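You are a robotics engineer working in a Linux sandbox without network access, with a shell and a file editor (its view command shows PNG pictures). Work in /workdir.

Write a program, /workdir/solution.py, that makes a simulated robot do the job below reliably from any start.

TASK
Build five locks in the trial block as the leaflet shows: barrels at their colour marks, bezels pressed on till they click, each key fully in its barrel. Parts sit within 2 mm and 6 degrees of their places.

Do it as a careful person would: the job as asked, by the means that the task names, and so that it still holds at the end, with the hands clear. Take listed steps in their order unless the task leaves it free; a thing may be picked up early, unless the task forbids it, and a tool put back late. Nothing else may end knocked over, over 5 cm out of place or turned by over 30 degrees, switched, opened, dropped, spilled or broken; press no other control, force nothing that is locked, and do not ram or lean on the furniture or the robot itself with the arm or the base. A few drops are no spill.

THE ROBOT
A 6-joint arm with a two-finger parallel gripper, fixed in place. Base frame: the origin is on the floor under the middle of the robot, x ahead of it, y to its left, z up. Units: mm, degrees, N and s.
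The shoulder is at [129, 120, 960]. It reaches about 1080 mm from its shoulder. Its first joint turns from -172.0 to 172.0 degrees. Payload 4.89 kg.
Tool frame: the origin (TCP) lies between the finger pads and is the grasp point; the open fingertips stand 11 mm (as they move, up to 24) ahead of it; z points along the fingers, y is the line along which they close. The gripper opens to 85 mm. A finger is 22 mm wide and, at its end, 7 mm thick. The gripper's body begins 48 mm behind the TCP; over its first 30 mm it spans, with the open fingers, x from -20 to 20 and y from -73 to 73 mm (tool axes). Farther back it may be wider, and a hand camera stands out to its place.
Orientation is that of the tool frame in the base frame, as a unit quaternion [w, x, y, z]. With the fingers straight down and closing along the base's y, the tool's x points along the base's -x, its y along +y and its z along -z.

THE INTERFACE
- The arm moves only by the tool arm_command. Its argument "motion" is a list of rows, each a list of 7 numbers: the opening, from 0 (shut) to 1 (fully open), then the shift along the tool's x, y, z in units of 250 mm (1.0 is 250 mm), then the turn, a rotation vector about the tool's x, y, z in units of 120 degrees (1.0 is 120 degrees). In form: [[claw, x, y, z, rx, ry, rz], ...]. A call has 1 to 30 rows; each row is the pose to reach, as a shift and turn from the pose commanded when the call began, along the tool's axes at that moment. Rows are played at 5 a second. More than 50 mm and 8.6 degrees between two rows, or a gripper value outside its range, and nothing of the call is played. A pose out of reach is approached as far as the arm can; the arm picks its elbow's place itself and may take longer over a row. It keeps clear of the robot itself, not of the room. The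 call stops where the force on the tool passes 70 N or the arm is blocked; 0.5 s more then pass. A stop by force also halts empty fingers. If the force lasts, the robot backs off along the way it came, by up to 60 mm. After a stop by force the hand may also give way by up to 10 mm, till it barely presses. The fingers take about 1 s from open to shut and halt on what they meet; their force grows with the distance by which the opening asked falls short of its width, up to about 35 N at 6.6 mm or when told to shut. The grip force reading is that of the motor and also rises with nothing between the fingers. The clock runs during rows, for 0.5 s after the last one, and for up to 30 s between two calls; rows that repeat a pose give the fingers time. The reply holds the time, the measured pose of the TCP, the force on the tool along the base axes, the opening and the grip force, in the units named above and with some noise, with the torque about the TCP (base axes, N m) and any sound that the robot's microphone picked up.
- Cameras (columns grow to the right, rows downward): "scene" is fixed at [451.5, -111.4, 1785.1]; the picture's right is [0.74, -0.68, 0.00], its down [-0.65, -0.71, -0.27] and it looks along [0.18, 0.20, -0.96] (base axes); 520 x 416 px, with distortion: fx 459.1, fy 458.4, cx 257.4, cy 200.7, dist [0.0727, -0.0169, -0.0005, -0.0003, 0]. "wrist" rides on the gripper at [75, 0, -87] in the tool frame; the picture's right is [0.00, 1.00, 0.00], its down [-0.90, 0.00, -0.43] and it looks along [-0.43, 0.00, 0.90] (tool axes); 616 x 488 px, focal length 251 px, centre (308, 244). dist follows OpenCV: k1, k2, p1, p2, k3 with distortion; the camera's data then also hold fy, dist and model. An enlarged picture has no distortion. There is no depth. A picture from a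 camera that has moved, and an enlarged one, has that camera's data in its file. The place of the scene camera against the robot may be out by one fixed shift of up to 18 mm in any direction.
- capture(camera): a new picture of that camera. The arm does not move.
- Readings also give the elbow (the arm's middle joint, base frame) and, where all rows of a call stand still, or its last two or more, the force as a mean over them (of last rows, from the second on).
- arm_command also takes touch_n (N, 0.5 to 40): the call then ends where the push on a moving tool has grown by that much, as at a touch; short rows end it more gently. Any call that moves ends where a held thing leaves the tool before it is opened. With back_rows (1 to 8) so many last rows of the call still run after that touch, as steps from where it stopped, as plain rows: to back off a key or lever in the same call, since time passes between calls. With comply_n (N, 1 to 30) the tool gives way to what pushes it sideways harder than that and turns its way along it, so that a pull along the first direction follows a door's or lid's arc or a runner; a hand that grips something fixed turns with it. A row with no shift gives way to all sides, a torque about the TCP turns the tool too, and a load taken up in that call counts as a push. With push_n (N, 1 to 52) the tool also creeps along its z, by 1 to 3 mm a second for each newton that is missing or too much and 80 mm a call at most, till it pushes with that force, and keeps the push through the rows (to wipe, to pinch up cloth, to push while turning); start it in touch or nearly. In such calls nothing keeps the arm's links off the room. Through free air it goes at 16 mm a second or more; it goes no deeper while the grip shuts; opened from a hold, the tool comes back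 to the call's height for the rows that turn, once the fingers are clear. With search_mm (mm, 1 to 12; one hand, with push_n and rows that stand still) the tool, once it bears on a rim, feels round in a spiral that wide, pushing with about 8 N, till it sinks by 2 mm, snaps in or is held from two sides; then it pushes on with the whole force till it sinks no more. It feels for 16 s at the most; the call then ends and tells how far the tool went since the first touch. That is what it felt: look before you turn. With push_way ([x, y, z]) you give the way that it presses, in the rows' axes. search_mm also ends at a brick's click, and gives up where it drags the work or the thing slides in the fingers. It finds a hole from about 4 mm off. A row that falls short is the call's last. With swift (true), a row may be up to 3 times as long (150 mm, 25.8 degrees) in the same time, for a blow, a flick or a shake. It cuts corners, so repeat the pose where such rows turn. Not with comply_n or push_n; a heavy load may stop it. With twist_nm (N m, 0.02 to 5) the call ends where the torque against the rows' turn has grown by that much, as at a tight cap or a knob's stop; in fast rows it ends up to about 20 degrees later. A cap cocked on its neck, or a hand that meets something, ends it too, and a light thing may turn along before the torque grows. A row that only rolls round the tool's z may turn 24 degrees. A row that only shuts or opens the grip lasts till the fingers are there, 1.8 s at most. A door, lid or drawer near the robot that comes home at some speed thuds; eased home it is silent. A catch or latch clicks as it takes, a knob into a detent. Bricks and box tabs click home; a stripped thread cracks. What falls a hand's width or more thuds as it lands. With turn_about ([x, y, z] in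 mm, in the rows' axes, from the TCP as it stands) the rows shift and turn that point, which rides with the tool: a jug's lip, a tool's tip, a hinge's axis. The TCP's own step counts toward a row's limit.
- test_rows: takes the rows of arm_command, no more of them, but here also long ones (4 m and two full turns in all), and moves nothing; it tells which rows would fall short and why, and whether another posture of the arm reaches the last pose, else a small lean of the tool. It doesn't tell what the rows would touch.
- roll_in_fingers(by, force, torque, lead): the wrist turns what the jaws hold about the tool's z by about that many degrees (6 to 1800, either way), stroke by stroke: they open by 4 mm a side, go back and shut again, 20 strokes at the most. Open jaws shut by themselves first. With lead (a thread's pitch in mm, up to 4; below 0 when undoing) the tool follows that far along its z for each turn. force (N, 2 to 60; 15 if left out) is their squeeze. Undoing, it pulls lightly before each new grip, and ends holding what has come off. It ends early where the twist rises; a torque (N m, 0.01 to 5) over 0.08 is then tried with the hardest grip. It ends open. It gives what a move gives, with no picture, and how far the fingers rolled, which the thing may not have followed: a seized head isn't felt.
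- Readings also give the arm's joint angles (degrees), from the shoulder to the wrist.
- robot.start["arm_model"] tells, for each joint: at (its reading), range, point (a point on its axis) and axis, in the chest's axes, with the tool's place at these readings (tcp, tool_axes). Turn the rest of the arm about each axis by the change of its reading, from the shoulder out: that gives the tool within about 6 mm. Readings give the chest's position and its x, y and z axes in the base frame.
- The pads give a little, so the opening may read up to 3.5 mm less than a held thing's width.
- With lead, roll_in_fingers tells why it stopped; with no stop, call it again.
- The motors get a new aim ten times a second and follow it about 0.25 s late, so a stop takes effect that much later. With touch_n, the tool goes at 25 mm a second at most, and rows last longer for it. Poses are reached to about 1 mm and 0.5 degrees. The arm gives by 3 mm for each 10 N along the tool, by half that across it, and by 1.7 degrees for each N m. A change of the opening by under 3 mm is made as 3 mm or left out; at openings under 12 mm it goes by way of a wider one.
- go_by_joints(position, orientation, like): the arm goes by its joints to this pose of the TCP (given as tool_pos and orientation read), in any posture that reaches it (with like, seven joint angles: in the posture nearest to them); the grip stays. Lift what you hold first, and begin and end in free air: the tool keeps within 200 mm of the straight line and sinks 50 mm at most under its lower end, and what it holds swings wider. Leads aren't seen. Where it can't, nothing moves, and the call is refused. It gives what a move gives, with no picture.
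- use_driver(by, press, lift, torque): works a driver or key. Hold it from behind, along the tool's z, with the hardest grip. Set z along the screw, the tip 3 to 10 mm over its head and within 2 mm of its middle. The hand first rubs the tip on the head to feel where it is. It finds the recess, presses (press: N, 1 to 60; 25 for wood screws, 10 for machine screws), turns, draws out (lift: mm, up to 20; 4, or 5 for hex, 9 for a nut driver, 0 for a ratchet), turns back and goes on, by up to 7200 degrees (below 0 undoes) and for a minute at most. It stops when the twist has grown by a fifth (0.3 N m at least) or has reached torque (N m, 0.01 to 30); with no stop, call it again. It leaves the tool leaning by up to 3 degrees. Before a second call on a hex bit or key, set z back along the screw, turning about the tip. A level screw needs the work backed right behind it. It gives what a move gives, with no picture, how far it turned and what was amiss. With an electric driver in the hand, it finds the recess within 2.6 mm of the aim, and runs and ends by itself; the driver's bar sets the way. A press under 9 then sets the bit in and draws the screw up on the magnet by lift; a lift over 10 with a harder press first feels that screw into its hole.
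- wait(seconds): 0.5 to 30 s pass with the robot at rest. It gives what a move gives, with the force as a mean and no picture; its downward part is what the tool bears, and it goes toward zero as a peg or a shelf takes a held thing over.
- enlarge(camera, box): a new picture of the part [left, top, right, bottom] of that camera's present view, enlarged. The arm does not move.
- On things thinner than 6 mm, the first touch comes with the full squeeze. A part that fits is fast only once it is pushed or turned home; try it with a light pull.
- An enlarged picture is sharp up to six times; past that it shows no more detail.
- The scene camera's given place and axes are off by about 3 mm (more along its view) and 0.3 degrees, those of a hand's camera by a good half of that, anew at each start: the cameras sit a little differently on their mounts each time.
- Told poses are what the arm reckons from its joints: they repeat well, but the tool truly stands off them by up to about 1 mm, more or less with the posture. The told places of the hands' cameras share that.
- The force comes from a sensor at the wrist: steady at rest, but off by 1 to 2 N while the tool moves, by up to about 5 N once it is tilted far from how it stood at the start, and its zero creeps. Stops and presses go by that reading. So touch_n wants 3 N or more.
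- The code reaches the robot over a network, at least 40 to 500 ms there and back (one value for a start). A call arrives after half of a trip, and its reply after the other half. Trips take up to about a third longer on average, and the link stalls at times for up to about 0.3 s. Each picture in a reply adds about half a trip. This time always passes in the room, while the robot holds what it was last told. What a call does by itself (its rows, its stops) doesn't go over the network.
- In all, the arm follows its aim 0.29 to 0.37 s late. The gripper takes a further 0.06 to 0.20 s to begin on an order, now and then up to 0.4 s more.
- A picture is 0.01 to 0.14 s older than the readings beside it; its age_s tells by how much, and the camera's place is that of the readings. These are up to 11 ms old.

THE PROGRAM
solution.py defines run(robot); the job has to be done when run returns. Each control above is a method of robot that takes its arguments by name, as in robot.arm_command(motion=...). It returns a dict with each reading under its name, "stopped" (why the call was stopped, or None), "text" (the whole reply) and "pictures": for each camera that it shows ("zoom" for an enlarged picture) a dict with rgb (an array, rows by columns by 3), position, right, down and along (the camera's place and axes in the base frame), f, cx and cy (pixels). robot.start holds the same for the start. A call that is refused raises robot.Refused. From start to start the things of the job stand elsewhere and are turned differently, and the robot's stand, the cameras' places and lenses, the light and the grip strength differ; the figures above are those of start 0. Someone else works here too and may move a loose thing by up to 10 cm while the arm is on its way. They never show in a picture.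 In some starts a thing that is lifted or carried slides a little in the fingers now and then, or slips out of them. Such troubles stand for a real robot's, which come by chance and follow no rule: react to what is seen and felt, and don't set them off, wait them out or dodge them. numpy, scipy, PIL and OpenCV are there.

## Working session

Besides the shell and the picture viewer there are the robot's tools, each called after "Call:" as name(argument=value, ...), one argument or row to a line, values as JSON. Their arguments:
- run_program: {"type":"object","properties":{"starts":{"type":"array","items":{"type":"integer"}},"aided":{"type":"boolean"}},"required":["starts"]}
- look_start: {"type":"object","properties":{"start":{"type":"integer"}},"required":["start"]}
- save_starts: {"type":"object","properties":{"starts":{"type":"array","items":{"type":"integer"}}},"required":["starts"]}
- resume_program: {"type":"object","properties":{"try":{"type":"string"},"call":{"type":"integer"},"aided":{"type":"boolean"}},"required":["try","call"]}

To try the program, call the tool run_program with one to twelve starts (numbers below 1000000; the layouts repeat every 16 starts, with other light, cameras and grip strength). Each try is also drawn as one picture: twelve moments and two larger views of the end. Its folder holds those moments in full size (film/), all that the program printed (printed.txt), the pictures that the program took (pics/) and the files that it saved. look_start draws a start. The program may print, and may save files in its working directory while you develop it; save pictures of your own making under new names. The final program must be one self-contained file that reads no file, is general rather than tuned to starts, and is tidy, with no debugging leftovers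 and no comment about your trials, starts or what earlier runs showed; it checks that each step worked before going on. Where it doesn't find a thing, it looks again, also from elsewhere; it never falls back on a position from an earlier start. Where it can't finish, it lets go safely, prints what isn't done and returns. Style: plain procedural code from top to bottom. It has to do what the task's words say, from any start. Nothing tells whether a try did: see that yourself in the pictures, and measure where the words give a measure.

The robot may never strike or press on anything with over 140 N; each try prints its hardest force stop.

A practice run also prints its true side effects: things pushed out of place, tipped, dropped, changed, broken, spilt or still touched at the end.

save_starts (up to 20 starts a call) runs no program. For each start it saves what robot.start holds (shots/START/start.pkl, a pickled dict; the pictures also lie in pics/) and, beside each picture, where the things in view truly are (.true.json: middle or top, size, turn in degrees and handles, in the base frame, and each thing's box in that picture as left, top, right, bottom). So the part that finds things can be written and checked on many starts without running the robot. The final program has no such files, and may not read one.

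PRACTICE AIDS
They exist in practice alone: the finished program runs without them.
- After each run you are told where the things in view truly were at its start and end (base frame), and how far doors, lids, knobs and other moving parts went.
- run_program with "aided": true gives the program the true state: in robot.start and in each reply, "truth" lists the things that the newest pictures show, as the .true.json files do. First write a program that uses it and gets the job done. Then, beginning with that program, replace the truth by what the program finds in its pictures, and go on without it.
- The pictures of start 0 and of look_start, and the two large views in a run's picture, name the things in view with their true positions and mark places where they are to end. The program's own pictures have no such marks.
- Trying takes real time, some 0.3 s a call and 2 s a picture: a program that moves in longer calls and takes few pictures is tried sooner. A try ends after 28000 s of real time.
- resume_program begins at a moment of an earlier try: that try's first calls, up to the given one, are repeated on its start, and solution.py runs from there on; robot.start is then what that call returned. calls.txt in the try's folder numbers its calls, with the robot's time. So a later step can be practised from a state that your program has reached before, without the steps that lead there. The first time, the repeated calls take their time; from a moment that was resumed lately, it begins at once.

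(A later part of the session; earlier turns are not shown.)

```bash
cd /workdir; cat src/d_marks.py src/e_search.py src/f_setup.py
```

```text
# ---------------------------------------------------------------- the block

def hue_and_strength(rgb):
    """Hue in degrees, saturation (0 to 1) and value of an image."""
    return np.moveaxis(cv2.cvtColor(rgb.astype(np.float32), cv2.COLOR_RGB2HSV), -1, 0)


def colour_patches(view, colour):
    """Middles and areas of solid patches of this colour that lie on a dark ground."""
    hue, strength, value = hue_and_strength(view["rgb"])
    coloured = (np.abs(wrapped(hue - HUES[colour])) < 17) & (strength > 0.42)
    patches = []
    for darkest in (60, 140):
        _, labels, stats, middles = cv2.connectedComponentsWithStats(np.uint8(coloured & (value > darkest)))
        for k in np.flatnonzero(stats[1:, 4] > 25) + 1:
            patch = np.uint8(labels == k)
            rim = cv2.dilate(patch, np.ones((7, 7))) > cv2.dilate(patch, np.ones((3, 3)))
            sides = np.array(cv2.minAreaRect(np.argwhere(patch).astype(np.float32))[1]) + 1
            known = any(np.linalg.norm(middles[k] - middle) < 2 for middle, _ in patches)
            if (not known and stats[k, 4] > 0.68 * sides.prod()
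                    and np.median(value[rim]) < 0.7 * np.median(value[patch > 0])):
                patches.append((middles[k], stats[k, 4]))
    return sorted(patches, key=lambda p: -p[1])[:9]


def find_marks(view):
    """The block's rough frame (middle socket, on the table, x away from the robot) and its colours."""
    patches = [colour_patches(view, colour) for colour in HUES]
    best = None
    for row in itertools.product(*patches):
        areas = np.array([area for _, area in row])
        pixels = np.array([middle for middle, _ in row])
        spots = on_level(view, pixels, view["at"][2] - 1)[:, :2]
        way = np.linalg.svd(spots - spots.mean(0))[2][0]
        way *= np.sign(way[1])
        along = (spots - spots.mean(0)) @ way
        slots = np.round((along - along.min()) / max(np.diff(np.sort(along)).min(), 1e-6))
        if areas.max() > 2.5 * areas.min() or slots.max() > 4 or len(set(slots)) < 4:
            continue
        pitch, first = np.polyfit(slots, along, 1)
        stray = spots - spots.mean(0) - np.outer(first + pitch * slots, way)
        if np.abs(stray).max() < 0.12 * pitch and (best is None or pitch > best[0]):
            best = pitch, pixels, slots, np.append(way, 0)
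    if best is None:
        return None
    pitch, pixels, slots, way = best
    spots = on_level(view, pixels, view["at"][2] - PITCH / pitch)
    first = (spots - PITCH * np.outer(slots, way)).mean(0)
    free = np.array([k for k in range(int(slots.max()) - 4, 5) if k not in slots])
    shown = sample(view["rgb"], project(view, first + PITCH * np.outer(free, way))[None])[0]
    slots = np.append(slots, free[shown.min(1).argmax()])
    ahead = np.cross(way, Z)
    middle = first + PITCH * (slots.min() + 2) * way + MARK_AHEAD * ahead - PLATE_TOP * Z
    return frame(np.column_stack([ahead, way, Z]), middle), [COLOURS[k] for k in np.argsort(slots)]


# ---------------------------------------------------------------- the trays and the ground

MAP_X, MAP_Y = np.arange(-420, 300, 2.0), np.arange(-720, 720, 2.0)   # in the block's frame


def top_view(job, views, height, images):
    """The mean of the views' images, place by place, on a level over the table."""
    spots = apply(job["block"], lattice(MAP_X, MAP_Y, [height])).reshape(len(MAP_X), len(MAP_Y), 3)
    total, count = np.zeros(spots.shape[:2]), np.zeros(spots.shape[:2])
    for view, image in zip(views, images):
        pixels = project(view, spots)
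        total += in_picture(view, pixels) * sample(np.float32(image), pixels)[..., 0]
        count += in_picture(view, pixels)
    return np.where(count > 0, total / np.maximum(count, 1), np.nan)


def best_patches(job, levels, inner, outer, yaws, count):
    """Poses at which a box on the map stands out most from its rim, as (contrast, pose)."""
    spots, contrasts, best = lattice(span(300, 2), span(300, 2), [0]), [], []
    for yaw in yaws:
        within, near = ((np.abs(spots @ turn(yaw * Z)[:3, :3] - middle) <= half).all(1) for middle, half in (inner, outer))
        kernel = within / within.sum() - (near & ~within) / (near & ~within).sum()
        contrasts.append(cv2.filter2D(np.float32(np.nan_to_num(levels)), -1, np.float32(kernel).reshape(301, 301),
                                      borderType=cv2.BORDER_CONSTANT))
    contrasts = np.array(contrasts)
    for _ in range(count):
        k, i, j = np.unravel_index(contrasts.argmax(), contrasts.shape)
        best.append((contrasts.max(), job["block"] @ shift((MAP_X[i], MAP_Y[j], 0)) @ turn(yaws[k] * Z)))
        contrasts[:, max(i - 50, 0):i + 50, max(j - 50, 0):j + 50] = 0
    return best


def find_leaflet(job, view):
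    """The leaflet's pose, from its light lower edge behind the block."""
    light = top_view(job, [view], 0, [np.log(view["rgb"][..., 0] + 20.0)])
    light[MAP_X < 28] = np.nan
    light = np.clip(light - np.nanmedian(light[MAP_X < 150]), 0, 0.6)
    contrast, pose = best_patches(job, light, box(0, 40, -215, 215, -1, 1), box(-16, 40, -245, 245, -1, 1),
                                  span(45, 3), 1)[0]
    return pose @ shift(-4 * X) @ LEAFLET_LEAN if contrast > 0.08 else None


def find_trays(job, views):
    """The two wooden trays, as (shape, pose)."""
    warmth = top_view(job, views, 8, [np.log((v["rgb"][..., 0] + 5.0) / (v["rgb"][..., 2] + 5.0)) for v in views])
    warmth = np.clip(warmth - np.nanpercentile(warmth, 20), 0, 0.6)
    trays = []
    for _, rough in best_patches(job, warmth, box(-60, 60, -125, 125, -1, 1), box(-74, 74, -139, 139, -1, 1),
                                 span(90, 3), 2):
        near = views_of(views, rough[:3, 3], margin=-150)
        rough = fit(near, stepped([TRAY_FLOOR]), rough, (6, 5, 4, 3, 2, 1.5), (20, 20, 0.3, 0.01, 0.01, 9))
        options = [(form, rough @ turn(yaw * Z)) for form in (HOLED_TRAY, KEY_TRAY) for yaw in (0, 180)]
        scores = [match(near, form, pose, grain=0.7)[0] * len(form["edges"]) ** 0.5 for form, pose in options]
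        form, pose = options[int(np.argmax(scores))]
        if match(near, form, pose, grain=0.7)[0] > 0.3:
            trays.append((form, pose))
    return trays


def ground_map(job):
    """Heights of the fixtures over the table, a little shrunk at their edges."""
    spots = apply(job["block"], lattice(MAP_X, MAP_Y, [0]))
    heights = np.zeros(len(spots))
    for form, pose in job["fixtures"]:
        x, y, _ = apply(inverse(pose), spots).T
        for middle, half in form["boxes"]:
            within = (np.abs(x - middle[0]) < half[0] - 2) & (np.abs(y - middle[1]) < half[1] - 2)
            heights[within] = np.maximum(heights[within], middle[2] + half[2])
        for hole_x, hole_y, r, _ in form["holes"]:
            heights[np.hypot(x - hole_x, y - hole_y) < r + 2.5] = 8
    return heights.reshape(len(MAP_X), len(MAP_Y))


def map_cell(job, points):
    x, y, _ = np.moveaxis(apply(inverse(job["block"]), points), -1, 0)
    return (np.clip(np.round((x - MAP_X[0]) / 2), 0, len(MAP_X) - 1).astype(int),
            np.clip(np.round((y - MAP_Y[0]) / 2), 0, len(MAP_Y) - 1).astype(int))


def resting(job, form, pose, offsets):
    """The offsets, raised so that the shape rests on the ground, and whether it would stay so."""
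    points = apply(pose, form["hull"])
    over = points[:, 2] - job["block"][2, 3] - job["ground"][map_cell(job, points + offsets[:, None])]
    touching = over < over.min(1, keepdims=True) + 2
    lever = (points - middle_of(form, pose)) @ unit(pose[:3, 2] * (1, 1, 0))
    steady = (touching & (lever > -1)).any(1) & (touching & (lever < 1)).any(1)
    return offsets - np.outer(over.min(1), Z), steady


# ---------------------------------------------------------------- the loose parts

def views_of(views, point, margin=0):
    return [view for view in views if in_picture(view, project(view, point), margin)]


def middle_of(form, pose):
    return apply(pose, (0, 0, -form["length"] / 2))


def colour_of(views, form, pose, others=()):
    """The colour's name, "grey" for bare metal, or None for any other."""
    shown = [np.zeros((0, 3))]
    for view in views:
        points, _ = seen_edges(view, dict(form, edges=form["skin"]), pose, others)
        pixels = project(view, apply(pose, points))
        if in_picture(view, pixels).any():
            shown.append(sample(view["rgb"], pixels[in_picture(view, pixels)][None])[0])
    shown = np.vstack(shown)
    if not len(shown):
        return None
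    hue, strength, value = hue_and_strength(np.median(shown, axis=0)[None, None]).ravel()
    if form in (HOUSING, BEZEL):
        return "grey" if strength < 0.55 else None
    if strength < 0.27:
        return "white" if value > 80 and np.percentile(shown.max(1), 20) > 0.6 * value else None
    name = min(HUES, key=lambda colour: abs(wrapped(hue - HUES[colour])))
    return None if name == "yellow" and hue < 39 and strength < 0.6 else name


def attitudes(form, odd):
    """The ways in which a part may be turned: upright, or (odd) leaning, lying and upside down."""
    if form is KEY:
        return [turn(yaw * Z) @ turn(tilt * X) for tilt in (75, 88, 103) for yaw in range(0, 360, 12)]
    if form is BEZEL:
        tilts, stride = (0, 15, 25, 36, 90, 160, 180) if odd else (0, 24), 18 if odd else 12
    elif odd:
        tilts, stride = (0, 15, 30, 50, 70, 87, 105, 180), 12
    else:
        return [turn(yaw * Z) for yaw in (0, 45, 90, 135)]
    counts = [max(1, int(360 / stride * np.sin(np.radians(tilt)))) for tilt in tilts]
    return [turn(360 * k / count * Z) @ turn(tilt * Y) for tilt, count in zip(tilts, counts) for k in range(count)]


def unexplained_map(job, views, known):
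    """Where on the table the pictures show crooked edges that belong to nothing known."""
    images = []
    for view in views:
        scale = np.linalg.norm(view["at"] - on_level(view, np.array(view["rgb"].shape[1::-1]) / 2,
                                                     job["block"][2, 3])) / view["f"]
        field = cv2.resize(edge_field(view, max(1, int(round(0.5 / scale))), 0), view["rgb"].shape[1::-1])
        covered = np.zeros(field.shape[:2], np.uint8)
        for form, pose in known:
            pixels = np.int32(project(view, apply(pose, form["edges"][:, :3])))
            if "holes" in form:
                feet = np.int32(project(view, apply(pose, form["edges"][:, :3] - 7 * Z)))
                cv2.polylines(covered, np.stack([pixels, feet], 1), False, 1, int(4.5 / scale))
            else:
                cv2.fillConvexPoly(covered, cv2.convexHull(pixels), 1)
                cv2.polylines(covered, [cv2.convexHull(pixels)], True, 1, int(5 / scale))
        field[(covered > 0) | (np.linalg.norm(field, axis=2) < 0.45)] = 0
        amount = cv2.GaussianBlur(np.linalg.norm(field, axis=2), (0, 0), 6 / scale)
        images.append(amount - np.linalg.norm(cv2.GaussianBlur(field, (0, 0), 6 / scale), axis=2))
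    return np.nan_to_num(top_view(job, views, 12, images))


def best_spin(views, form, pose, **options):
    """The pose turned about the part's own axis so that its grooves or slot match best."""
    if form not in (HOUSING, BARREL):
        return pose
    rows = form["edges"]
    marks = dict(form, edges=rows[(rows[:, 6:9] == rows[:, 9:12]).all(1)])
    options.setdefault("grain", 0.4)
    poses = [pose @ turn(spin * Z) for spin in np.arange(0, 180, 7.5)]
    return max(poses, key=lambda p: match(views, marks, p, **options)[0])


def refined(job, views, form, pose, leeway, but=()):
    """A part that is roughly at this pose, fitted to the views: its form, pose, colour and score."""
    others = [thing for thing in things(job, but)[1:] if distance(*thing, middle_of(form, pose)) < 45]
    fine = min(mm_per_pixel(view, pose[:3, 3]) for view in views) < 0.3
    start = pose
    pose = best_spin(views, form, fit(views, form, pose, (2, 1.5, 1.2), leeway, others), others=others)
    pose = fit(views, form, pose, (1.2, 0.9, 0.7, 0.5, 0.35)[:5 if fine else 3], leeway, others,
               frame(pose[:3, :3], start[:3, 3]))
    score = match(views, form, pose, grain=0.3 if fine else 0.5, least=min(len(views) - 0.2, 1.3), others=others)[0]
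    colour = colour_of(views, form, pose, others)
    return dict(form=form, pose=pose, colour=colour, score=score * (1 if colour else 0.5), place=None)


def explain(job, views, point, forms, odd):
    """The part that fits best round a point on the table."""
    views = sorted(views_of(views, point, -20), key=lambda view: np.abs(
        project(view, point) - np.array(view["rgb"].shape[1::-1]) / 2).max())[:3]
    parts = []
    for form in forms if views else ():
        offsets, guesses = lattice(*[span(24 if form is KEY else 13.5, 1.5)] * 2, [0]), []
        for attitude in attitudes(form, odd):
            pose = shift(point) @ attitude @ shift(form["length"] / 2 * Z)
            rests, steady = resting(job, form, pose, offsets)
            scores = match(views, form, pose, rests, grain=0.6, blur=0.8, most=130, least=1.3) * (0.7 + 0.3 * steady)
            guesses.append((scores.max(), shift(rests[scores.argmax()]) @ pose))
        for _, pose in sorted(guesses, key=lambda guess: -guess[0])[:5 if odd else 2 if form is BEZEL else 1]:
            leeway = (3, 3, 1, 0.5, 0.5, 30) if pose[2, 2] > 0.999 else (3, 3, 1, 5, 5, 30)
            parts.append(refined(job, views, form, pose, leeway))
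            parts[-1]["score"] *= 0.75 + 0.25 * resting(job, form, parts[-1]["pose"], np.zeros((1, 3)))[1][0]
    parts = [part for part in parts if not any(overlap(part, other) for other in job["parts"])]
    return max(parts, key=lambda part: part["score"], default=None)


def overlap(a, b):
    depth = distance(a["form"], a["pose"], apply(b["pose"], b["form"]["edges"][::4, :3])).min()
    return depth < -2.5 or np.linalg.norm(middle_of(a["form"], a["pose"]) - middle_of(b["form"], b["pose"])) < 11


def lacking(job):
    """The forms of which not all five are known."""
    colours = [[part["colour"] for part in job["parts"] if part["form"] is form] for form in PARTS]
    return [form for form, known in zip(PARTS, colours) if max(known.count("grey"), len(set(known))) < 5]


def forget(job, part):
    job["parts"] = [p for p in job["parts"] if p is not part]


def search(job, views):
    """Adds the parts that the views show to the known ones: first the upright, then any others."""
    for tray, pose in job["fixtures"]:
        for y in span(100, 50) if tray is KEY_TRAY else ():
            slot = pose @ shift((KEY_ROW[0], y, KEY_ROW[1])) @ turn(90 * Z)
            near = views_of(views, middle_of(KEY, slot))
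            key = refined(job, near, KEY, slot, (1, 1, 0.5, 2, 2, 2)) if near else None
            if key and key["colour"] and key["score"] > 0.22 and not any(overlap(key, p) for p in job["parts"]):
                job["parts"].append(key)
    for odd, least in ((False, 0.2), (True, 0.2), (False, 0.08), (True, 0.08)):
        busy = unexplained_map(job, views, things(job)) if lacking(job) else np.zeros((1, 1))
        while busy.max() > least and lacking(job):
            i, j = np.unravel_index(busy.argmax(), busy.shape)
            point = apply(job["block"], (MAP_X[i], MAP_Y[j], 12))
            part = explain(job, views, point, lacking(job) if odd else PARTS[:3], odd)
            if VERBOSE: print('   peak',odd,round(busy.max(),2),point.round(),part and (part['form']['name'],part['colour'],round(part['score'],2),round(angle(part['pose'][:3,2],Z))))
            if part and part["colour"] and part["score"] > (0.3 if odd else 0.45):
                job["parts"].append(part)
                i, j = map_cell(job, apply(part["pose"], part["form"]["edges"][::5, :3]))
                busy[max(i.min() - 4, 0):i.max() + 5, max(j.min() - 4, 0):j.max() + 5] = 0
            i, j = map_cell(job, point)
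            busy[max(i - 8, 0):i + 9, max(j - 8, 0):j + 9] = 0


# ---------------------------------------------------------------- getting to know the table

def begin(robot):
    """The state of the job: the robot, and what is known of the table."""
    start = robot.start
    job = dict(robot=robot, grip=FULL_OPENING, camera_at=CAMERA_AT, fixtures=[], sockets=[], parts=[], held=None,
               base=np.add(start["chest position"], start["arm_model"]["point"][0]))
    note(job, start)
    job["aim"] = job["tool"]
    return job


def whole_view(job):
    return wrist_view(job, job["robot"].capture(camera="wrist")["pictures"]["wrist"])


def find_block(job):
    """Finds the block roughly, and the leaflet behind it."""
    found = find_marks(view_of(job["robot"].start["pictures"]["scene"]))
    for side in (0, -250, 250):
        if found is None:
            move(job, hand_down(job["base"] + (520, side, 150)))
            scene = job["robot"].capture(camera="scene")["pictures"]["scene"]
            found = find_marks(whole_view(job)) or find_marks(view_of(scene))
    if found is None:
        raise Trouble("the block is not seen")
    job["block"] = found[0]
    job["leaflet"] = LEAFLET, job["block"] @ shift(40 * X) @ LEAFLET_LEAN
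    for away, lean in ((380, 10), (340, 20), (420, 15)):
        travel(job, viewpoint(job, job["block"][:3, 3], away, least_lean=lean))
        view = whole_view(job)
        found = find_marks(view)
        if found is not None:
            break
    else:
        raise Trouble("the colour marks are not seen from close by")
    job["block"], job["colours"] = found
    leaflet = find_leaflet(job, view)
    job["leaflet"] = LEAFLET, job["block"] @ shift(40 * X) @ LEAFLET_LEAN if leaflet is None else leaflet
    job["high"] = view


def measure_block(job):
    """Fits the sockets at both ends of the block."""
    ends = []
    for y in (-2 * PITCH, 2 * PITCH):
        pose = job["block"] @ shift((0, y, SOCKET_TOP))
        travel(job, viewpoint(job, pose[:3, 3], 175))
        views = [look(job, pose[:3, 3], 75)]
        offsets = lattice(span(14, 0.7), span(14, 0.7), span(10, 5))
        pose = shift(offsets[match(views, SOCKET, pose, offsets, grain=0.5, most=200).argmax()]) @ pose
        pose = fit(views, SOCKET, pose, (1, 0.6, 0.4, 0.3, 0.2, 0.2), SHIFT_ONLY)
        if match(views, SOCKET, pose)[0] < 0.35:
            raise Trouble("the sockets are not where the marks show them")
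        ends.append(pose[:3, 3])
        job.setdefault("sock", []).extend(views)
    job["block"] = shift(np.mean(ends, axis=0) - SOCKET_TOP * Z) @ turn((heading(ends[1] - ends[0]) - 90) * Z)
    job["sockets"] = [job["block"] @ shift((0, y, SOCKET_TOP)) for y in span(2 * PITCH, PITCH)]
    job["fixtures"] = [(PLATE, job["block"])]


def survey_views(job, rows, columns):
    """Pictures of the table, on a grid of places in the block's frame."""
    views = []
    for k, x in enumerate(rows):
        for y in columns[::(-1) ** k]:
            point = apply(job["block"], (x, y, 0))
            tool = viewpoint(job, point, 275)
            if tool is not None and distance(*job["leaflet"], point + 30 * Z) > 0:
                travel(job, tool)
                views.append(look(job, point, 320))
    return views


def survey(job):
    """Looks over the whole table and lists the trays and the loose parts anew."""
    set_grip(job, FULL_OPENING)
    views = survey_views(job, (-195, -50, 95), span(450, 150))
    job["fixtures"] = [(PLATE, job["block"]), *find_trays(job, views)]
    job["ground"] = ground_map(job)
    job["parts"] = [part for part in job["parts"] if part["place"] is not None]
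    search(job, views)
    job["survey"] = views
```

```bash
cd /workdir; cat src/g_handle.py dev/log.py dev/main_x1.py dev/lib.py dev/s.py dev/show.py; cat runs/013_start36/printed.txt | head -80
```

```text
# ---------------------------------------------------------------- gripping

def grasp_pose(form, spin, tilt, sink, side):
    """The tool in the part's frame."""
    return (turn(spin * Z) @ shift(-form["hold"] * Z) @ turn((180 + tilt) * Y)
            @ shift((side, 0, sink - fingertip(form["width"]))))


def seats(job, form, place):
    """The two poses in which a part is right in its place."""
    return [job["sockets"][place] @ shift(form["seat"] * Z) @ turn(yaw * Z) for yaw in (90, -90)]


def awkwardness(tool):
    """Grows with the tool's lean and with its turn away from the robot."""
    return angle(tool[:3, 2], -Z) / 10 + (abs(wrapped(heading(-tool[:3, 0]))) / 90) ** 2


def room(job, tool, form, spare, obstacles):
    """The hand's least distance from the obstacles, shut on a part and open by `spare` more."""
    if not (arm_fits(job, tool, obstacles) and arm_fits(job, shift(70 * Z) @ tool, [])):
        return -1.0
    hand = np.vstack([hand_points(form["width"] + extra) for extra in (0, spare)])
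    return gap(job, apply(tool, hand), obstacles, 6)


def release_height(job, tool, form, obstacles):
    """How far short of its seat a part must be let go for the fingers to stay clear."""
    for short in (0, 2, 4, 6, 9, 12, 15, 18):
        if short < form["travel"] - 5 and room(job, shift(short * Z) @ tool, form, 7, obstacles) > 0.9:
            return short
    return None


def plan(job, part, goals):
    """The best grasp that is free both at the part and at one of the goals: (grasp, spare, goal)."""
    form, obstacles, options = part["form"], things(job, [part]), []
    lean = angle(part["pose"][:3, 2], Z)
    spins = (0, 180) if form is KEY else np.arange(0, 360, 10) + heading(inverse(part["pose"])[:3, 2]) * (lean > 5)
    for spin, tilt in itertools.product(spins, span(60, 10)):
        for (k, sink), side in itertools.product(enumerate(form["sinks"]), (0, -6, 6)):
            grasp = grasp_pose(form, spin, tilt, sink, side)
            tool = part["pose"] @ grasp
            if tool[2, 2] < -0.45 and abs(tool[2, 1]) < 0.5:
                cost = awkwardness(tool) + 6 * abs(tool[2, 1]) + k + abs(side) / 4
                options += [(cost + 1.5 * awkwardness(goal @ grasp), grasp, goal) for goal in goals(grasp)]
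    best = None
    for cost, grasp, goal in sorted(options, key=lambda option: option[0]):
        if best is not None and cost > best[0]:
            break
        tool = part["pose"] @ grasp
        if room(job, tool, form, 6, obstacles) > 0.9 and release_height(job, goal @ grasp, form, obstacles) is not None:
            spare = 12 if room(job, tool, form, 14, obstacles) > 1.3 else 7
            hand = apply(tool, hand_points(form["width"] + spare))
            cost += 0.5 * (6 - gap(job, hand[hand[:, 2] > hand[:, 2].min() + 2.5], obstacles, 6)) + (spare < 12)
            if best is None or cost < best[0]:
                best = cost, grasp, spare, goal
    return best and best[1:]


def descend(job, target, force, step=2.5):
    """Goes down slowly till the target or a touch; tells how far short it ended."""
    move(job, target, step, touch_n=force)
    return job["tool"][2, 3] - target[2, 3]


def pick(job, part, grasp, spare, views):
    """Grips a part and lifts it; tells whether it is in the hand."""
    form = part["form"]
    job["grip"] = form["width"] + spare
    travel(job, shift(45 * Z) @ part["pose"] @ grasp)
    views = views + [look(job, middle_of(form, part["pose"]), 75)]
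    seen = refined(job, views, form, part["pose"], (1, 1, 0.5, 1, 1, 5), [part])
    log("pregrasp", form, seen["pose"], views, part["pose"], seen["score"])
    tool = shift(seen["pose"][:3, 3] - part["pose"][:3, 3]) @ part["pose"] @ grasp
    part["pose"] = seen["pose"]
    move(job, shift(14 * Z) @ tool)
    short = descend(job, tool, 5)
    set_grip(job, 0)
    log("grip", short, job["reply"]["opening"], job["reply"]["ft_force"])
    job["held"] = part, inverse(job["tool"]) @ part["pose"]
    forget(job, part)
    return True


def held_pose(job, view):
    """Where the held part sits in the hand, by a picture, and how well that fits."""
    part, in_hand = job["held"]
    form, axes = part["form"], view["tool"][:3, :3]
    stiffness = np.kron(np.eye(2), axes) @ np.diag(1 / np.square([2, 0.5, 1, 1.5, 6, 5])) @ np.kron(np.eye(2), axes.T)
    pose = view["tool"] @ shift(-in_hand[1, 3] * Y * (abs(in_hand[1, 2]) < 0.2)) @ in_hand
    pose = fit([view], form, pose, (1.5, 1, 0.7, 0.5, 0.35, 0.25), stiffness)
    return inverse(view["tool"]) @ pose, match([view], form, pose)[0]


def put(job, goal, under):
    part, in_hand = job["held"]
    form = part["form"]
    hover = shift((form["travel"] + 20) * Z) @ goal
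    travel(job, hover @ inverse(in_hand))
    view = look(job, apply(hover, (0, 0, -form["length"] / 2 - 10)), 85)
    now, score = held_pose(job, view)
    log("held", form, view["tool"] @ now, [view], view["tool"] @ in_hand, score)
    seen = fit([view], under[0], under[1], (1.2, 0.8, 0.5, 0.35, 0.25), (0.8, 0.8, 0.3, 0.01, 0.01, 3), [(form, view["tool"] @ now)])
    log("target", under[0], seen, [view], under[1], match([view], under[0], seen, others=[(form, view["tool"] @ now)])[0])
    goal = shift((seen[:3, 3] - under[1][:3, 3]) * (1, 1, 0)) @ goal
    tool = goal @ inverse(now)
    short = release_height(job, tool, form, things(job))
    move(job, shift((form["travel"] + 3) * Z) @ tool)
    left = descend(job, shift((short or -3) * Z) @ tool, form["push"], 2) + (short or -3)
    log("down", short, left, job["reply"]["ft_force"], job["reply"]["stopped"], job["reply"].get("sound"), (job["tool"] - tool)[:3, 3])
    return tool


def let_go(job):
    part, in_hand = job["held"]
    set_grip(job, part["form"]["width"] + 8)
    job["held"] = None
    move(job, shift(40 * Z) @ job["aim"])


import pickle,time
VERBOSE=False
LOG=[]
np.set_printoptions(precision=2,suppress=True,linewidth=170)
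def log(tag,*a):
    if a and isinstance(a[0],dict) and 'edges' in a[0]:
        form,pose,views,before,score=a[:5]
        d=inverse(before)@pose
        print(f"{len(LOG):3} {tag} {form['name']} at",pose[:3,3].round(1),'d',(pose-before)[:3,3],'turn',turn_of(d).round(1),'tilt %.1f yaw %.1f score %.2f'%(angle(pose[:3,2],Z),wrapped(heading(pose[:3,0]),180),score),*a[5:])
        LOG.append((tag,form['name'],pose,[dict(v,fields={}) for v in views],before,score))
    else: print('   ',tag,*[round(float(v),2) if isinstance(v,float) else v for v in a])
def dump(job):
    pickle.dump(LOG,open('log.pkl','wb'))
    for k in ('survey','sock'):
        for v in job.get(k,[]): v['fields']={}
    job['high']['fields']={}
    pickle.dump({k:v for k,v in job.items() if k not in('robot','reply')},open('data.pkl','wb'))

def one(job,form,place,spin=0):
    colour=job['colours'][place] if form in (BARREL,KEY) else 'grey'
    part=min((p for p in job['parts'] if p['form'] is form and p['colour']==colour and p['place'] is None),key=lambda p:np.linalg.norm(p['pose'][:3,3]-job['block'][:3,3]))
    c=middle_of(form,part['pose']); travel(job,viewpoint(job,c,200)); views=[look(job,c,120)]
    s=refined(job,views,form,part['pose'],(2,2,.5,.5,.5,10),[part]); log('look',form,s['pose'],views,part['pose'],s['score']); part['pose']=s['pose']
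    goals=[g@turn(spin*Z) for g in seats(job,form,place)]
    t=time.time(); grasp,spare,goal=plan(job,part,lambda g:goals); log('plan',time.time()-t,spare,heading(-(part['pose']@grasp)[:3,0]),heading(-(goal@grasp)[:3,0]),grasp[:3,3])
    pick(job,part,grasp,spare,views)
    below=[p for p in job['parts'] if p['place']==place and p['form'] is (BARREL if form is KEY else HOUSING)]
    under=(below[0]['form'],below[0]['pose']) if below else (SOCKET,job['sockets'][place])
    tool=put(job,goal,under)
    print(job['reply']['text'][-300:])
    let_go(job)
    views=[look(job,goal[:3,3],70)]
    g=lattice([0],[0],span(10,.3)); sc=match(views,form,goal,g,others=things(job)[1:]); p=shift(g[sc.argmax()])@goal
    s=refined(job,views,form,p,(.4,.4,3,1,1,10)); log('seated',form,s['pose'],views,goal,s['score'])
    s['place']=place; job['parts'].append(s)
def run(robot):
    job=begin(robot)
    try:
        find_block(job); measure_camera_mount(job); set_grip(job,85); measure_block(job); survey(job)
        print(job['block'][:3,3],[(p['form']['name'],round(p['score'],2)) for p in job['parts']])
        one(job,HOUSING,1); one(job,HOUSING,3); one(job,BARREL,1); one(job,BARREL,3,60); one(job,BEZEL,1); one(job,KEY,1)
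    finally: dump(job)
import pickle,time,glob,json,sys,os
exec(''.join(open(f).read() for f in sorted(glob.glob('/workdir/src/*.py'))))
np.set_printoptions(precision=2,suppress=True,linewidth=170)
def mont(ims,cols,path,sc=1):
    ims=[cv2.resize(i,None,fx=sc,fy=sc,interpolation=cv2.INTER_AREA) for i in ims]
    while len(ims)%cols: ims.append(np.zeros_like(ims[0]))
    cv2.imwrite(path,np.vstack([np.hstack(ims[i:i+cols]) for i in range(0,len(ims),cols)]))
def overlay(v,items,gain=1):
    im=np.clip(v['rgb'][...,::-1].astype(float)*gain,0,255).astype(np.uint8).copy()
    for k,(form,pose) in enumerate(items):
        P,_=seen_edges(v,form,pose,[o for j,o in enumerate(items) if j!=k])
        for q in project(v,apply(pose,P)):
            if abs(q).max()<2000: cv2.circle(im,(int(round(q[0]*8)),int(round(q[1]*8))),7,(255,0,255),-1,cv2.LINE_AA,3)
    return im
def loadpic(f):
    p=json.load(open(f[:-4]+'.json')); p['rgb']=cv2.imread(f)[...,::-1].copy(); return p
def v0(p):
    m=np.load('/workdir/dev/m0.npy'); v=view_of(p); v['at']=v['at']+m[:3]@v['axes']; v['axes']=Rotation.from_rotvec(m[3:]/100).as_matrix()@v['axes']; return v
def rectify(v,c,yaw,w,h,s=20,tick=1):
    ex=turn(yaw*Z)[:3,0]; ey=np.cross(ex,Z)
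    A,B=np.meshgrid((np.arange(int(w*s))+.5)/s-w/2,(np.arange(int(h*s))+.5)/s-h/2)
    im=sample(v['rgb'][...,::-1].copy(),project(v,np.array(c,float)+A[...,None]*ex+B[...,None]*ey)).copy()
    for k in range(0,w+1,tick): cv2.line(im,(int(k*s),0),(int(k*s),12 if k%(5*tick)==0 else 6),(0,0,255),1)
    for k in range(0,h+1,tick): cv2.line(im,(0,int(k*s)),(12 if k%(5*tick)==0 else 6,int(k*s)),(0,0,255),1)
    return im
exec(open('/workdir/dev/lib.py').read())
exec('def truth'+open('dev/t12.py').read().split('def truth')[1].split("if __name__")[0])
VERBOSE=False
def report(s,P,full=False):
    T=truth(s); used=set(); L={}
    for p in sorted(P,key=lambda p:p['form']['name']):
        m=middle_of(p['form'],p['pose']); k=min(range(len(T)),key=lambda k:np.linalg.norm(m-T[k]['centre'])); t=T[k]; e=m-t['centre']
        ok=np.linalg.norm(e)<12; tilt=angle(p['pose'][:3,2],Z)
        if ok: used.add(k)
        L.setdefault(p['form']['name'],[]).append(f"{p['colour'][0] if p['colour'] else '-'}{p['score']:.2f}"+(f'/{tilt:.0f}' if tilt>8 else '')+('' if ok else '?'))
        bad=ok and (p['form']['name'] not in t['name'] or np.abs(e).max()>2.5 or abs(tilt-t.get('tilt',0))>8)
        if bad or full or (not ok and p['form'] not in (BEZEL,KEY)): print(f"  {p['form']['name']:8}{p['colour']}{p['score']:.2f}",m.round(0),'tilt %.0f'%tilt,('| %s'%t['name'],e.round(1),t.get('tilt')) if ok else '')
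    print('  ',' | '.join(k+' '+' '.join(v) for k,v in L.items()))
    for k,t in enumerate(T):
        if k not in used and 'leaflet' not in t['name']: print('  MISSED',t['name'],t['centre'],t.get('tilt'))
def load(s):
    job=pickle.load(open(sorted(glob.glob(f'runs/*_start{s}/data.pkl'))[-1],'rb')); V=job['survey']
    for v in V: v['rgb']=v['rgb'][:470] if s<47 else v['rgb']
    job['leaflet']=LEAFLET,job['leaflet'][1]; job['parts']=[]
    job['fixtures']=[(PLATE,job['block'])]+find_trays(job,V); job['ground']=ground_map(job)
    return job,V
exec(open('/workdir/dev/lib.py').read())
L=pickle.load(open(sys.argv[1]+'/log.pkl','rb')); F={f['name']:f for f in (*PARTS,SOCKET)}
ims=[]; sc=float(sys.argv[2]); cols=int(sys.argv[3])
for k in (map(int,sys.argv[4:]) if sys.argv[4:] else range(len(L))):
    tag,name,pose,views,before,score=L[k]; v=views[-1]; v['rgb']=np.uint8(255*(v['rgb']/255.)**.75)
    im=overlay(v,[(F[name],pose)]); cv2.putText(im,f'{k} {tag} {score:.2f}',(5,25),0,.9,(0,255,255),2); ims.append(im)
mont(ims,cols,'/workdir/pics/a.png',sc)
[ 815.25 -159.39  739.68] [('key', np.float64(0.59)), ('key', np.float64(0.52)), ('key', np.float64(0.59)), ('key', np.float64(0.6)), ('key', np.float64(0.6)), ('bezel', np.float64(0.64)), ('bezel', np.float64(0.69)), ('bezel', np.float64(0.73)), ('barrel', np.float64(0.83)), ('bezel', np.float64(0.59)), ('barrel', np.float64(0.84)), ('housing', np.float64(0.72)), ('housing', np.float64(0.72)), ('bezel', np.float64(0.68)), ('barrel', np.float64(0.74)), ('housing', np.float64(0.7)), ('housing', np.float64(0.65)), ('housing', np.float64(0.72)), ('barrel', np.float64(0.71)), ('barrel', np.float64(0.75))]
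  0 look housing at [ 585.1 -131.9  763.6] d [ 0.06 -0.57 -0.63] turn [ 0.3  0.5 -0.1] tilt 1.2 yaw 17.4 score 0.88
    plan 0.23 12 -42.61 30.07 [-0.    0.   16.68]
  1 pregrasp housing at [ 585.2 -132.1  764.4] d [ 0.09 -0.21  0.86] turn [ 1.1  0.2 -0.3] tilt 2.1 yaw 17.1 score 0.75
    grip 0.4 22.0 [-0.2, 0.2, -0.3]
  2 held housing at [ 815.4 -214.7  816.4] d [ 0.43  0.4  -0.61] turn [-0.8 -0.4  9.5] tilt 0.7 yaw -80.4 score 0.75
  3 target socket at [ 814.9 -215.6  773.6] d [-0.42 -0.21 -0.06] turn [-0.   0.   0.2] tilt 0.0 yaw 0.3 score 0.78
    down 0 -1.29 [-0.4, 0.9, 3.5] None None [ 0.32 -0.55 -1.29]
, 0.01, 0.02]
opening: 21.2
grip_force: 37.0
joint angles: [-25.7, 50.7, 0.0, 67.8, 118.7, 90.1, -46.9]
elbow: [359.0, -136.8, 1229.0]
joints allow a turn about the tool's z of: [220.0, -120.0]
chest position: [-0.3, -0.0, 960.0]
chest axes: [[1.0, 0.0, 0.0001], [0.0, 1.0, 0.0], [-0.0001, 0.0, 1.0]]
  4 seated housing at [ 815.8 -215.8  782.5] d [ 0.44 -0.37 -1.69] turn [0.  0.1 0.3] tilt 0.1 yaw -89.6 score 0.85
  5 look housing at [774.7  72.1 763.7] d [-0.11 -0.54 -0.59] turn [-0.8 -0.1  0.1] tilt 1.0 yaw 69.9 score 0.78
    plan 0.23 12 -10.13 10.07 [ 0.   -0.   16.68]
  6 pregrasp housing at [774.7  71.7 764.4] d [-0.01 -0.43  0.72] turn [ 0.2 -0.1 -0.3] tilt 0.9 yaw 69.6 score 0.72
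    grip 0.12 22.3 [0.3, 0.6, -0.4]
  7 held housing at [ 815.9 -102.7  817.7] d [ 0.27  1.08 -0.61] turn [-0.3  0.2  0.1] tilt 0.3 yaw -90.0 score 0.69
  8 target socket at [ 815.3 -103.8  773.7] d [ 0.12 -0.45 -0.  ] turn [-0.   0.  -0.4] tilt 0.0 yaw -0.3 score 0.83
    down 0 -1.49 [0.1, 0.9, 2.2] None None [-0.04  0.44 -1.49]
, -0.01, 0.06]
opening: 22.3
grip_force: 36.7
joint angles: [-17.9, 47.9, 0.0, 73.2, 120.8, 90.1, -28.3]
elbow: [362.0, -90.1, 1245.0]
joints allow a turn about the tool's z of: [200.0, -140.0]
chest position: [-0.3, -0.0, 960.0]
chest axes: [[1.0, 0.0, 0.0001], [0.0, 1.0, 0.0], [-0.0001, 0.0, 1.0]]
  9 seated housing at [ 815.4 -103.6  782.1] d [ 0.25 -0.22 -2.05] turn [ 0.1 -0.2 -0.7] tilt 0.2 yaw 89.4 score 0.81
 10 look barrel at [635.1   5.4 781.2] d [ 0.33 -0.08 -0.72] turn [-0.3 -0.  -0.6] tilt 0.1 yaw -90.0 score 0.97
    plan 0.34 12 0.01 0.07 [ 0.   0.  17.4]
 11 pregrasp barrel at [635.1   5.3 781.1] d [-0.01 -0.15 -0.07] turn [ 0.8  0.8 -0.4] tilt 1.0 yaw 89.7 score 0.86
    grip -0.02 14.8 [-0.2, 0.6, 0.3]
 12 held barrel at [ 817.8 -215.6  834. ] d [ 2.39  0.11 -2.85] turn [ 1.1  0.1 -0.2] tilt 0.9 yaw 89.7 score 0.74
 13 target housing at [ 815.8 -216.   782.4] d [ 0.03 -0.21 -0.09] turn [ 0. -0. -0.] tilt 0.1 yaw -89.6 score 0.75
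    down 0 -0.95 [2.8, 0.7, 3.9] None None [ 0.62 -0.13 -0.95]
 [-0.13, -0.1, 0.04]
opening: 14.8
grip_force: 36.6
joint angles: [-26.3, 49.2, 0.0, 70.1, 120.9, 88.5, -26.6]
elbow: [351.0, -136.0, 1237.8]
joints allow a turn about the tool's z of: [200.0, -140.0]
chest position: [-0.2, -0.0, 960.0]
chest axes: [[1.0, 0.0, 0.0], [0.0, 1.0, 0.0], [0.0, 0.0, 1.0]]
 14 seated barrel at [ 816.2 -215.8  785.6] d [ 0.92 -0.39 -2.58] turn [ 2.4  0.3 -2.2] tilt 2.5 yaw 87.9 score 0.80
 15 look barrel at [629.8 231.5 772.8] d [-0.02 -0.06 -0.65] turn [-0.3  0.1 -0. ] tilt 0.1 yaw -50.9 score 0.96
    plan 0.66 12 -10.88 10.07 [ 0.   0.  17.4]
 16 pregrasp barrel at [629.8 231.5 772.4] d [ 0.03 -0.03 -0.36] turn [ 0.1  0.8 -0.3] tilt 0.9 yaw -51.2 score 0.81
    grip 0.09 14.8 [-0.5, 0.4, 0.3]
 17 held barrel at [ 815.3 -104.   836.4] d [ 0.87 -0.07 -0.4 ] turn [ 0.9 -1.   0.4] tilt 1.5 yaw -29.8 score 0.65
 18 target housing at [ 815.5 -103.5  782.1] d [ 0.11  0.06 -0.06] turn [ 0. -0. -0.] tilt 0.2 yaw 89.3 score 0.70
    down 2 1.86 [-1.0, 0.6, -0.1] None None [ 0.27 -0.22  1.86]
 [-0.11, -0.14, 0.01]
opening: 14.4
grip_force: 36.3
joint angles: [-18.3, 47.0, 0.0, 73.7, 121.1, 89.2, -28.2]
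elbow: [358.1, -91.1, 1250.2]
joints allow a turn about the tool's z of: [200.0, -140.0]
chest position: [-0.2, -0.0, 960.0]
chest axes: [[1.0, 0.0, 0.0], [0.0, 1.0, 0.0], [0.0, 0.0, 1.0]]
 19 seated barrel at [ 815.8 -103.4  785.6] d [ 0.67 -0.06 -2.62] turn [ 1.7 -1.4 -0.5] tilt 2.2 yaw -30.4 score 0.88
 20 look bezel at [ 696.9 -164.5  749.8] d [-0.04  0.11 -0.45] turn [-0.1 -0.2 -2. ] tilt 0.1 yaw 4.8 score 0.69
    plan 0.46 12 -55.17 30.07 [-0.    0.   16.07]
 21 pregrasp bezel at [ 696.6 -165.2  750.2] d [-0.37 -0.68  0.44] turn [ 0.6 -0.2 -0.5] tilt 0.6 yaw 4.3 score 0.63
    grip 0.02 25.2 [-0.5, 0.6, 2.1]
 22 held bezel at [ 815.5 -216.1  817.3] d [-0.08 -0.65  0.17] turn [0.3 0.5 0. ] tilt 0.5 yaw 90.0 score 0.56
 23 target housing at [ 815.3 -215.4  782.4] d [-0.45  0.38 -0.06] turn [-0.   0.   0.9] tilt 0.1 yaw -88.6 score 0.52
    down 0 1.4 [-1.5, 1.7, 7.2] None None [ 0.24 -0.04  1.4 ]
, 0.02]
opening: 25.2
grip_force: 37.1
joint angles: [-25.9, 49.7, 0.0, 68.8, 119.6, 89.5, -56.0]
elbow: [355.1, -135.1, 1235.0]
joints allow a turn about the tool's z of: [230.0, -110.0]
chest position: [-0.4, 0.1, 960.0]
chest axes: [[1.0, 0.0, 0.0002], [0.0, 1.0, -0.0001], [-0.0002, 0.0001, 1.0]]
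```

View /workdir/start0/pics/000_scene.png

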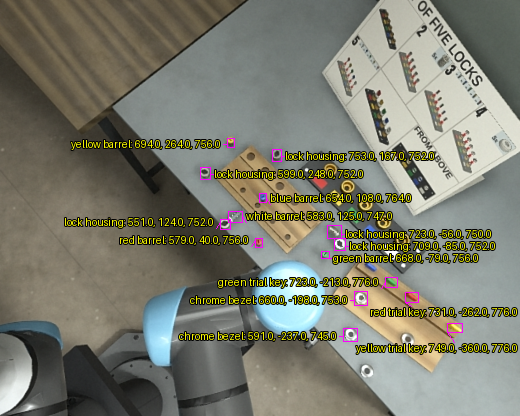

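```bash
cd /workdir; sed -n 80,140p runs/013_start36/printed.txt; ls pics | head -80; ls runs runs/013_start36; python3 -c "
import json;print(open('shots/4/'+sorted(__import__('os').listdir('shots/4'))[0]).read()[:200] if 0 else '')"; ls shots/4 shots/4/pics; head -c 1500 shots/4/pics/000_scene.true.json
```

```text
chest axes: [[1.0, 0.0, 0.0002], [0.0, 1.0, -0.0001], [-0.0002, 0.0001, 1.0]]
 24 seated bezel at [ 815.3 -214.7  790.5] d [-0.02  0.68  0.84] turn [ 0.2 -0.  -1.1] tilt 0.2 yaw 89.0 score 0.81
 25 look key at [ 706.9 -233.6  804.8] d [ 0.32 -0.09  0.  ] turn [ 0.6 -0.   0. ] tilt 1.4 yaw 85.3 score 0.65
    plan 0.04 12 85.32 -89.93 [-0.    0.    8.21]
 26 pregrasp key at [ 706.9 -233.6  804.6] d [ 0.   -0.02 -0.16] turn [ 0.1 -0.  -0.1] tilt 1.4 yaw 85.2 score 0.66
    grip 0.25 6.1 [0.7, 0.8, 0.6]
 27 held key at [ 814.8 -215.3  864.4] d [-0.68  0.51 -0.05] turn [ 0.5 -0.4  0.3] tilt 0.8 yaw -89.8 score 0.56
 28 target barrel at [ 815.9 -215.9  785.6] d [-0.33 -0.1   0.04] turn [ 0.  -0.  -0.1] tilt 2.5 yaw 87.8 score 0.15
    down 0 -0.3 [-0.3, -0.2, 4.8] None None [-0.09 -0.56 -0.3 ]
ning: 6.1
grip_force: 35.3
joint angles: [-25.9, 49.4, 0.0, 66.4, 115.4, 89.7, 64.1]
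elbow: [352.7, -135.0, 1236.9]
joints allow a turn about the tool's z of: [110.0, -240.0]
chest position: [-0.3, -0.0, 960.0]
chest axes: [[1.0, 0.0, 0.0001], [0.0, 1.0, -0.0001], [-0.0001, 0.0001, 1.0]]
heard: snap
 29 seated key at [ 814.7 -215.4  815.6] d [-0.58 -0.02  0.47] turn [ 0.1  0.  -0.1] tilt 0.1 yaw 90.0 score 0.87
a.png
all.txt
b.png
sc0.png
sc1.png
wr0.png
wr1.png
runs:
002_start0
003_start0
004_start0
005_start0
006_start0
007_start0
008_start0
009_start0
010_start17
010_start19
010_start25
010_start26
010_start29
010_start30
011_start36
012_start32
012_start35
012_start39
012_start41
012_start42
012_start45
012_start46
013_start36

runs/013_start36:
calls.txt
data.pkl
film
film.png
log.pkl
pics
printed.txt
solution.py

shots/4:
pics
start.pkl

shots/4/pics:
000_scene.json
000_scene.png
000_scene.true.json
000_wrist.json
000_wrist.png
000_wrist.true.json
{"time_s": 0.0, "things": [{"name": "lock housing", "centre": [561.0, 9.0, 752.0], "size": [23.0, 23.0, 24.0], "yaw": 66.0, "tilt": 0, "foot_top_z": [740.0, 764.0], "box": [287, 268, 299, 284]}, {"name": "red barrel", "centre": [578.0, -88.0, 756.0], "size": [15.0, 15.0, 33.0], "yaw": 128.0, "tilt": 0, "foot_top_z": [740.0, 773.0], "box": [302, 226, 310, 240]}, {"name": "lock housing", "centre": [551.0, -210.0, 752.0], "size": [23.0, 23.0, 24.0], "yaw": 153.0, "tilt": 0, "foot_top_z": [740.0, 764.0], "box": [336, 190, 347, 205]}, {"name": "yellow barrel", "centre": [630.0, 231.0, 756.0], "size": [15.0, 15.0, 33.0], "yaw": 129.0, "tilt": 0, "foot_top_z": [740.0, 773.0], "box": [193, 355, 202, 369]}, {"name": "lock housing", "centre": [775.0, 72.0, 752.0], "size": [23.0, 23.0, 24.0], "yaw": -110.0, "tilt": 0, "foot_top_z": [740.0, 764.0], "box": [173, 248, 185, 263]}, {"name": "green barrel", "centre": [664.0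, -119.0, 764.0], "size": [15.0, 15.0, 33.0], "yaw": 76.0, "tilt": 0, "foot_top_z": [748.0, 781.0], "box": [271, 197, 278, 211]}, {"name": "lock housing", "centre": [700.0, 216.0, 752.0], "size": [23.0, 23.0, 24.0], "yaw": -159.0, "tilt": 0, "foot_top_z": [740.0, 764.0], "box": [161, 328, 176, 345]}, {"name": "blue barrel", "centre": [635.0, 5.0, 764.0], "size": [15.0, 15.0, 33.0], "yaw": -90.0, "tilt": 0, "foot_top_z": [748.0, 781.0], "box": [255, 248, 263, 259]}, {"name": "lock housing", "centre": [585.0, -132.0, 752.0], "size": [23.0, 23.0, 24.0], "yaw": 18.0, "tilt": 0,
```

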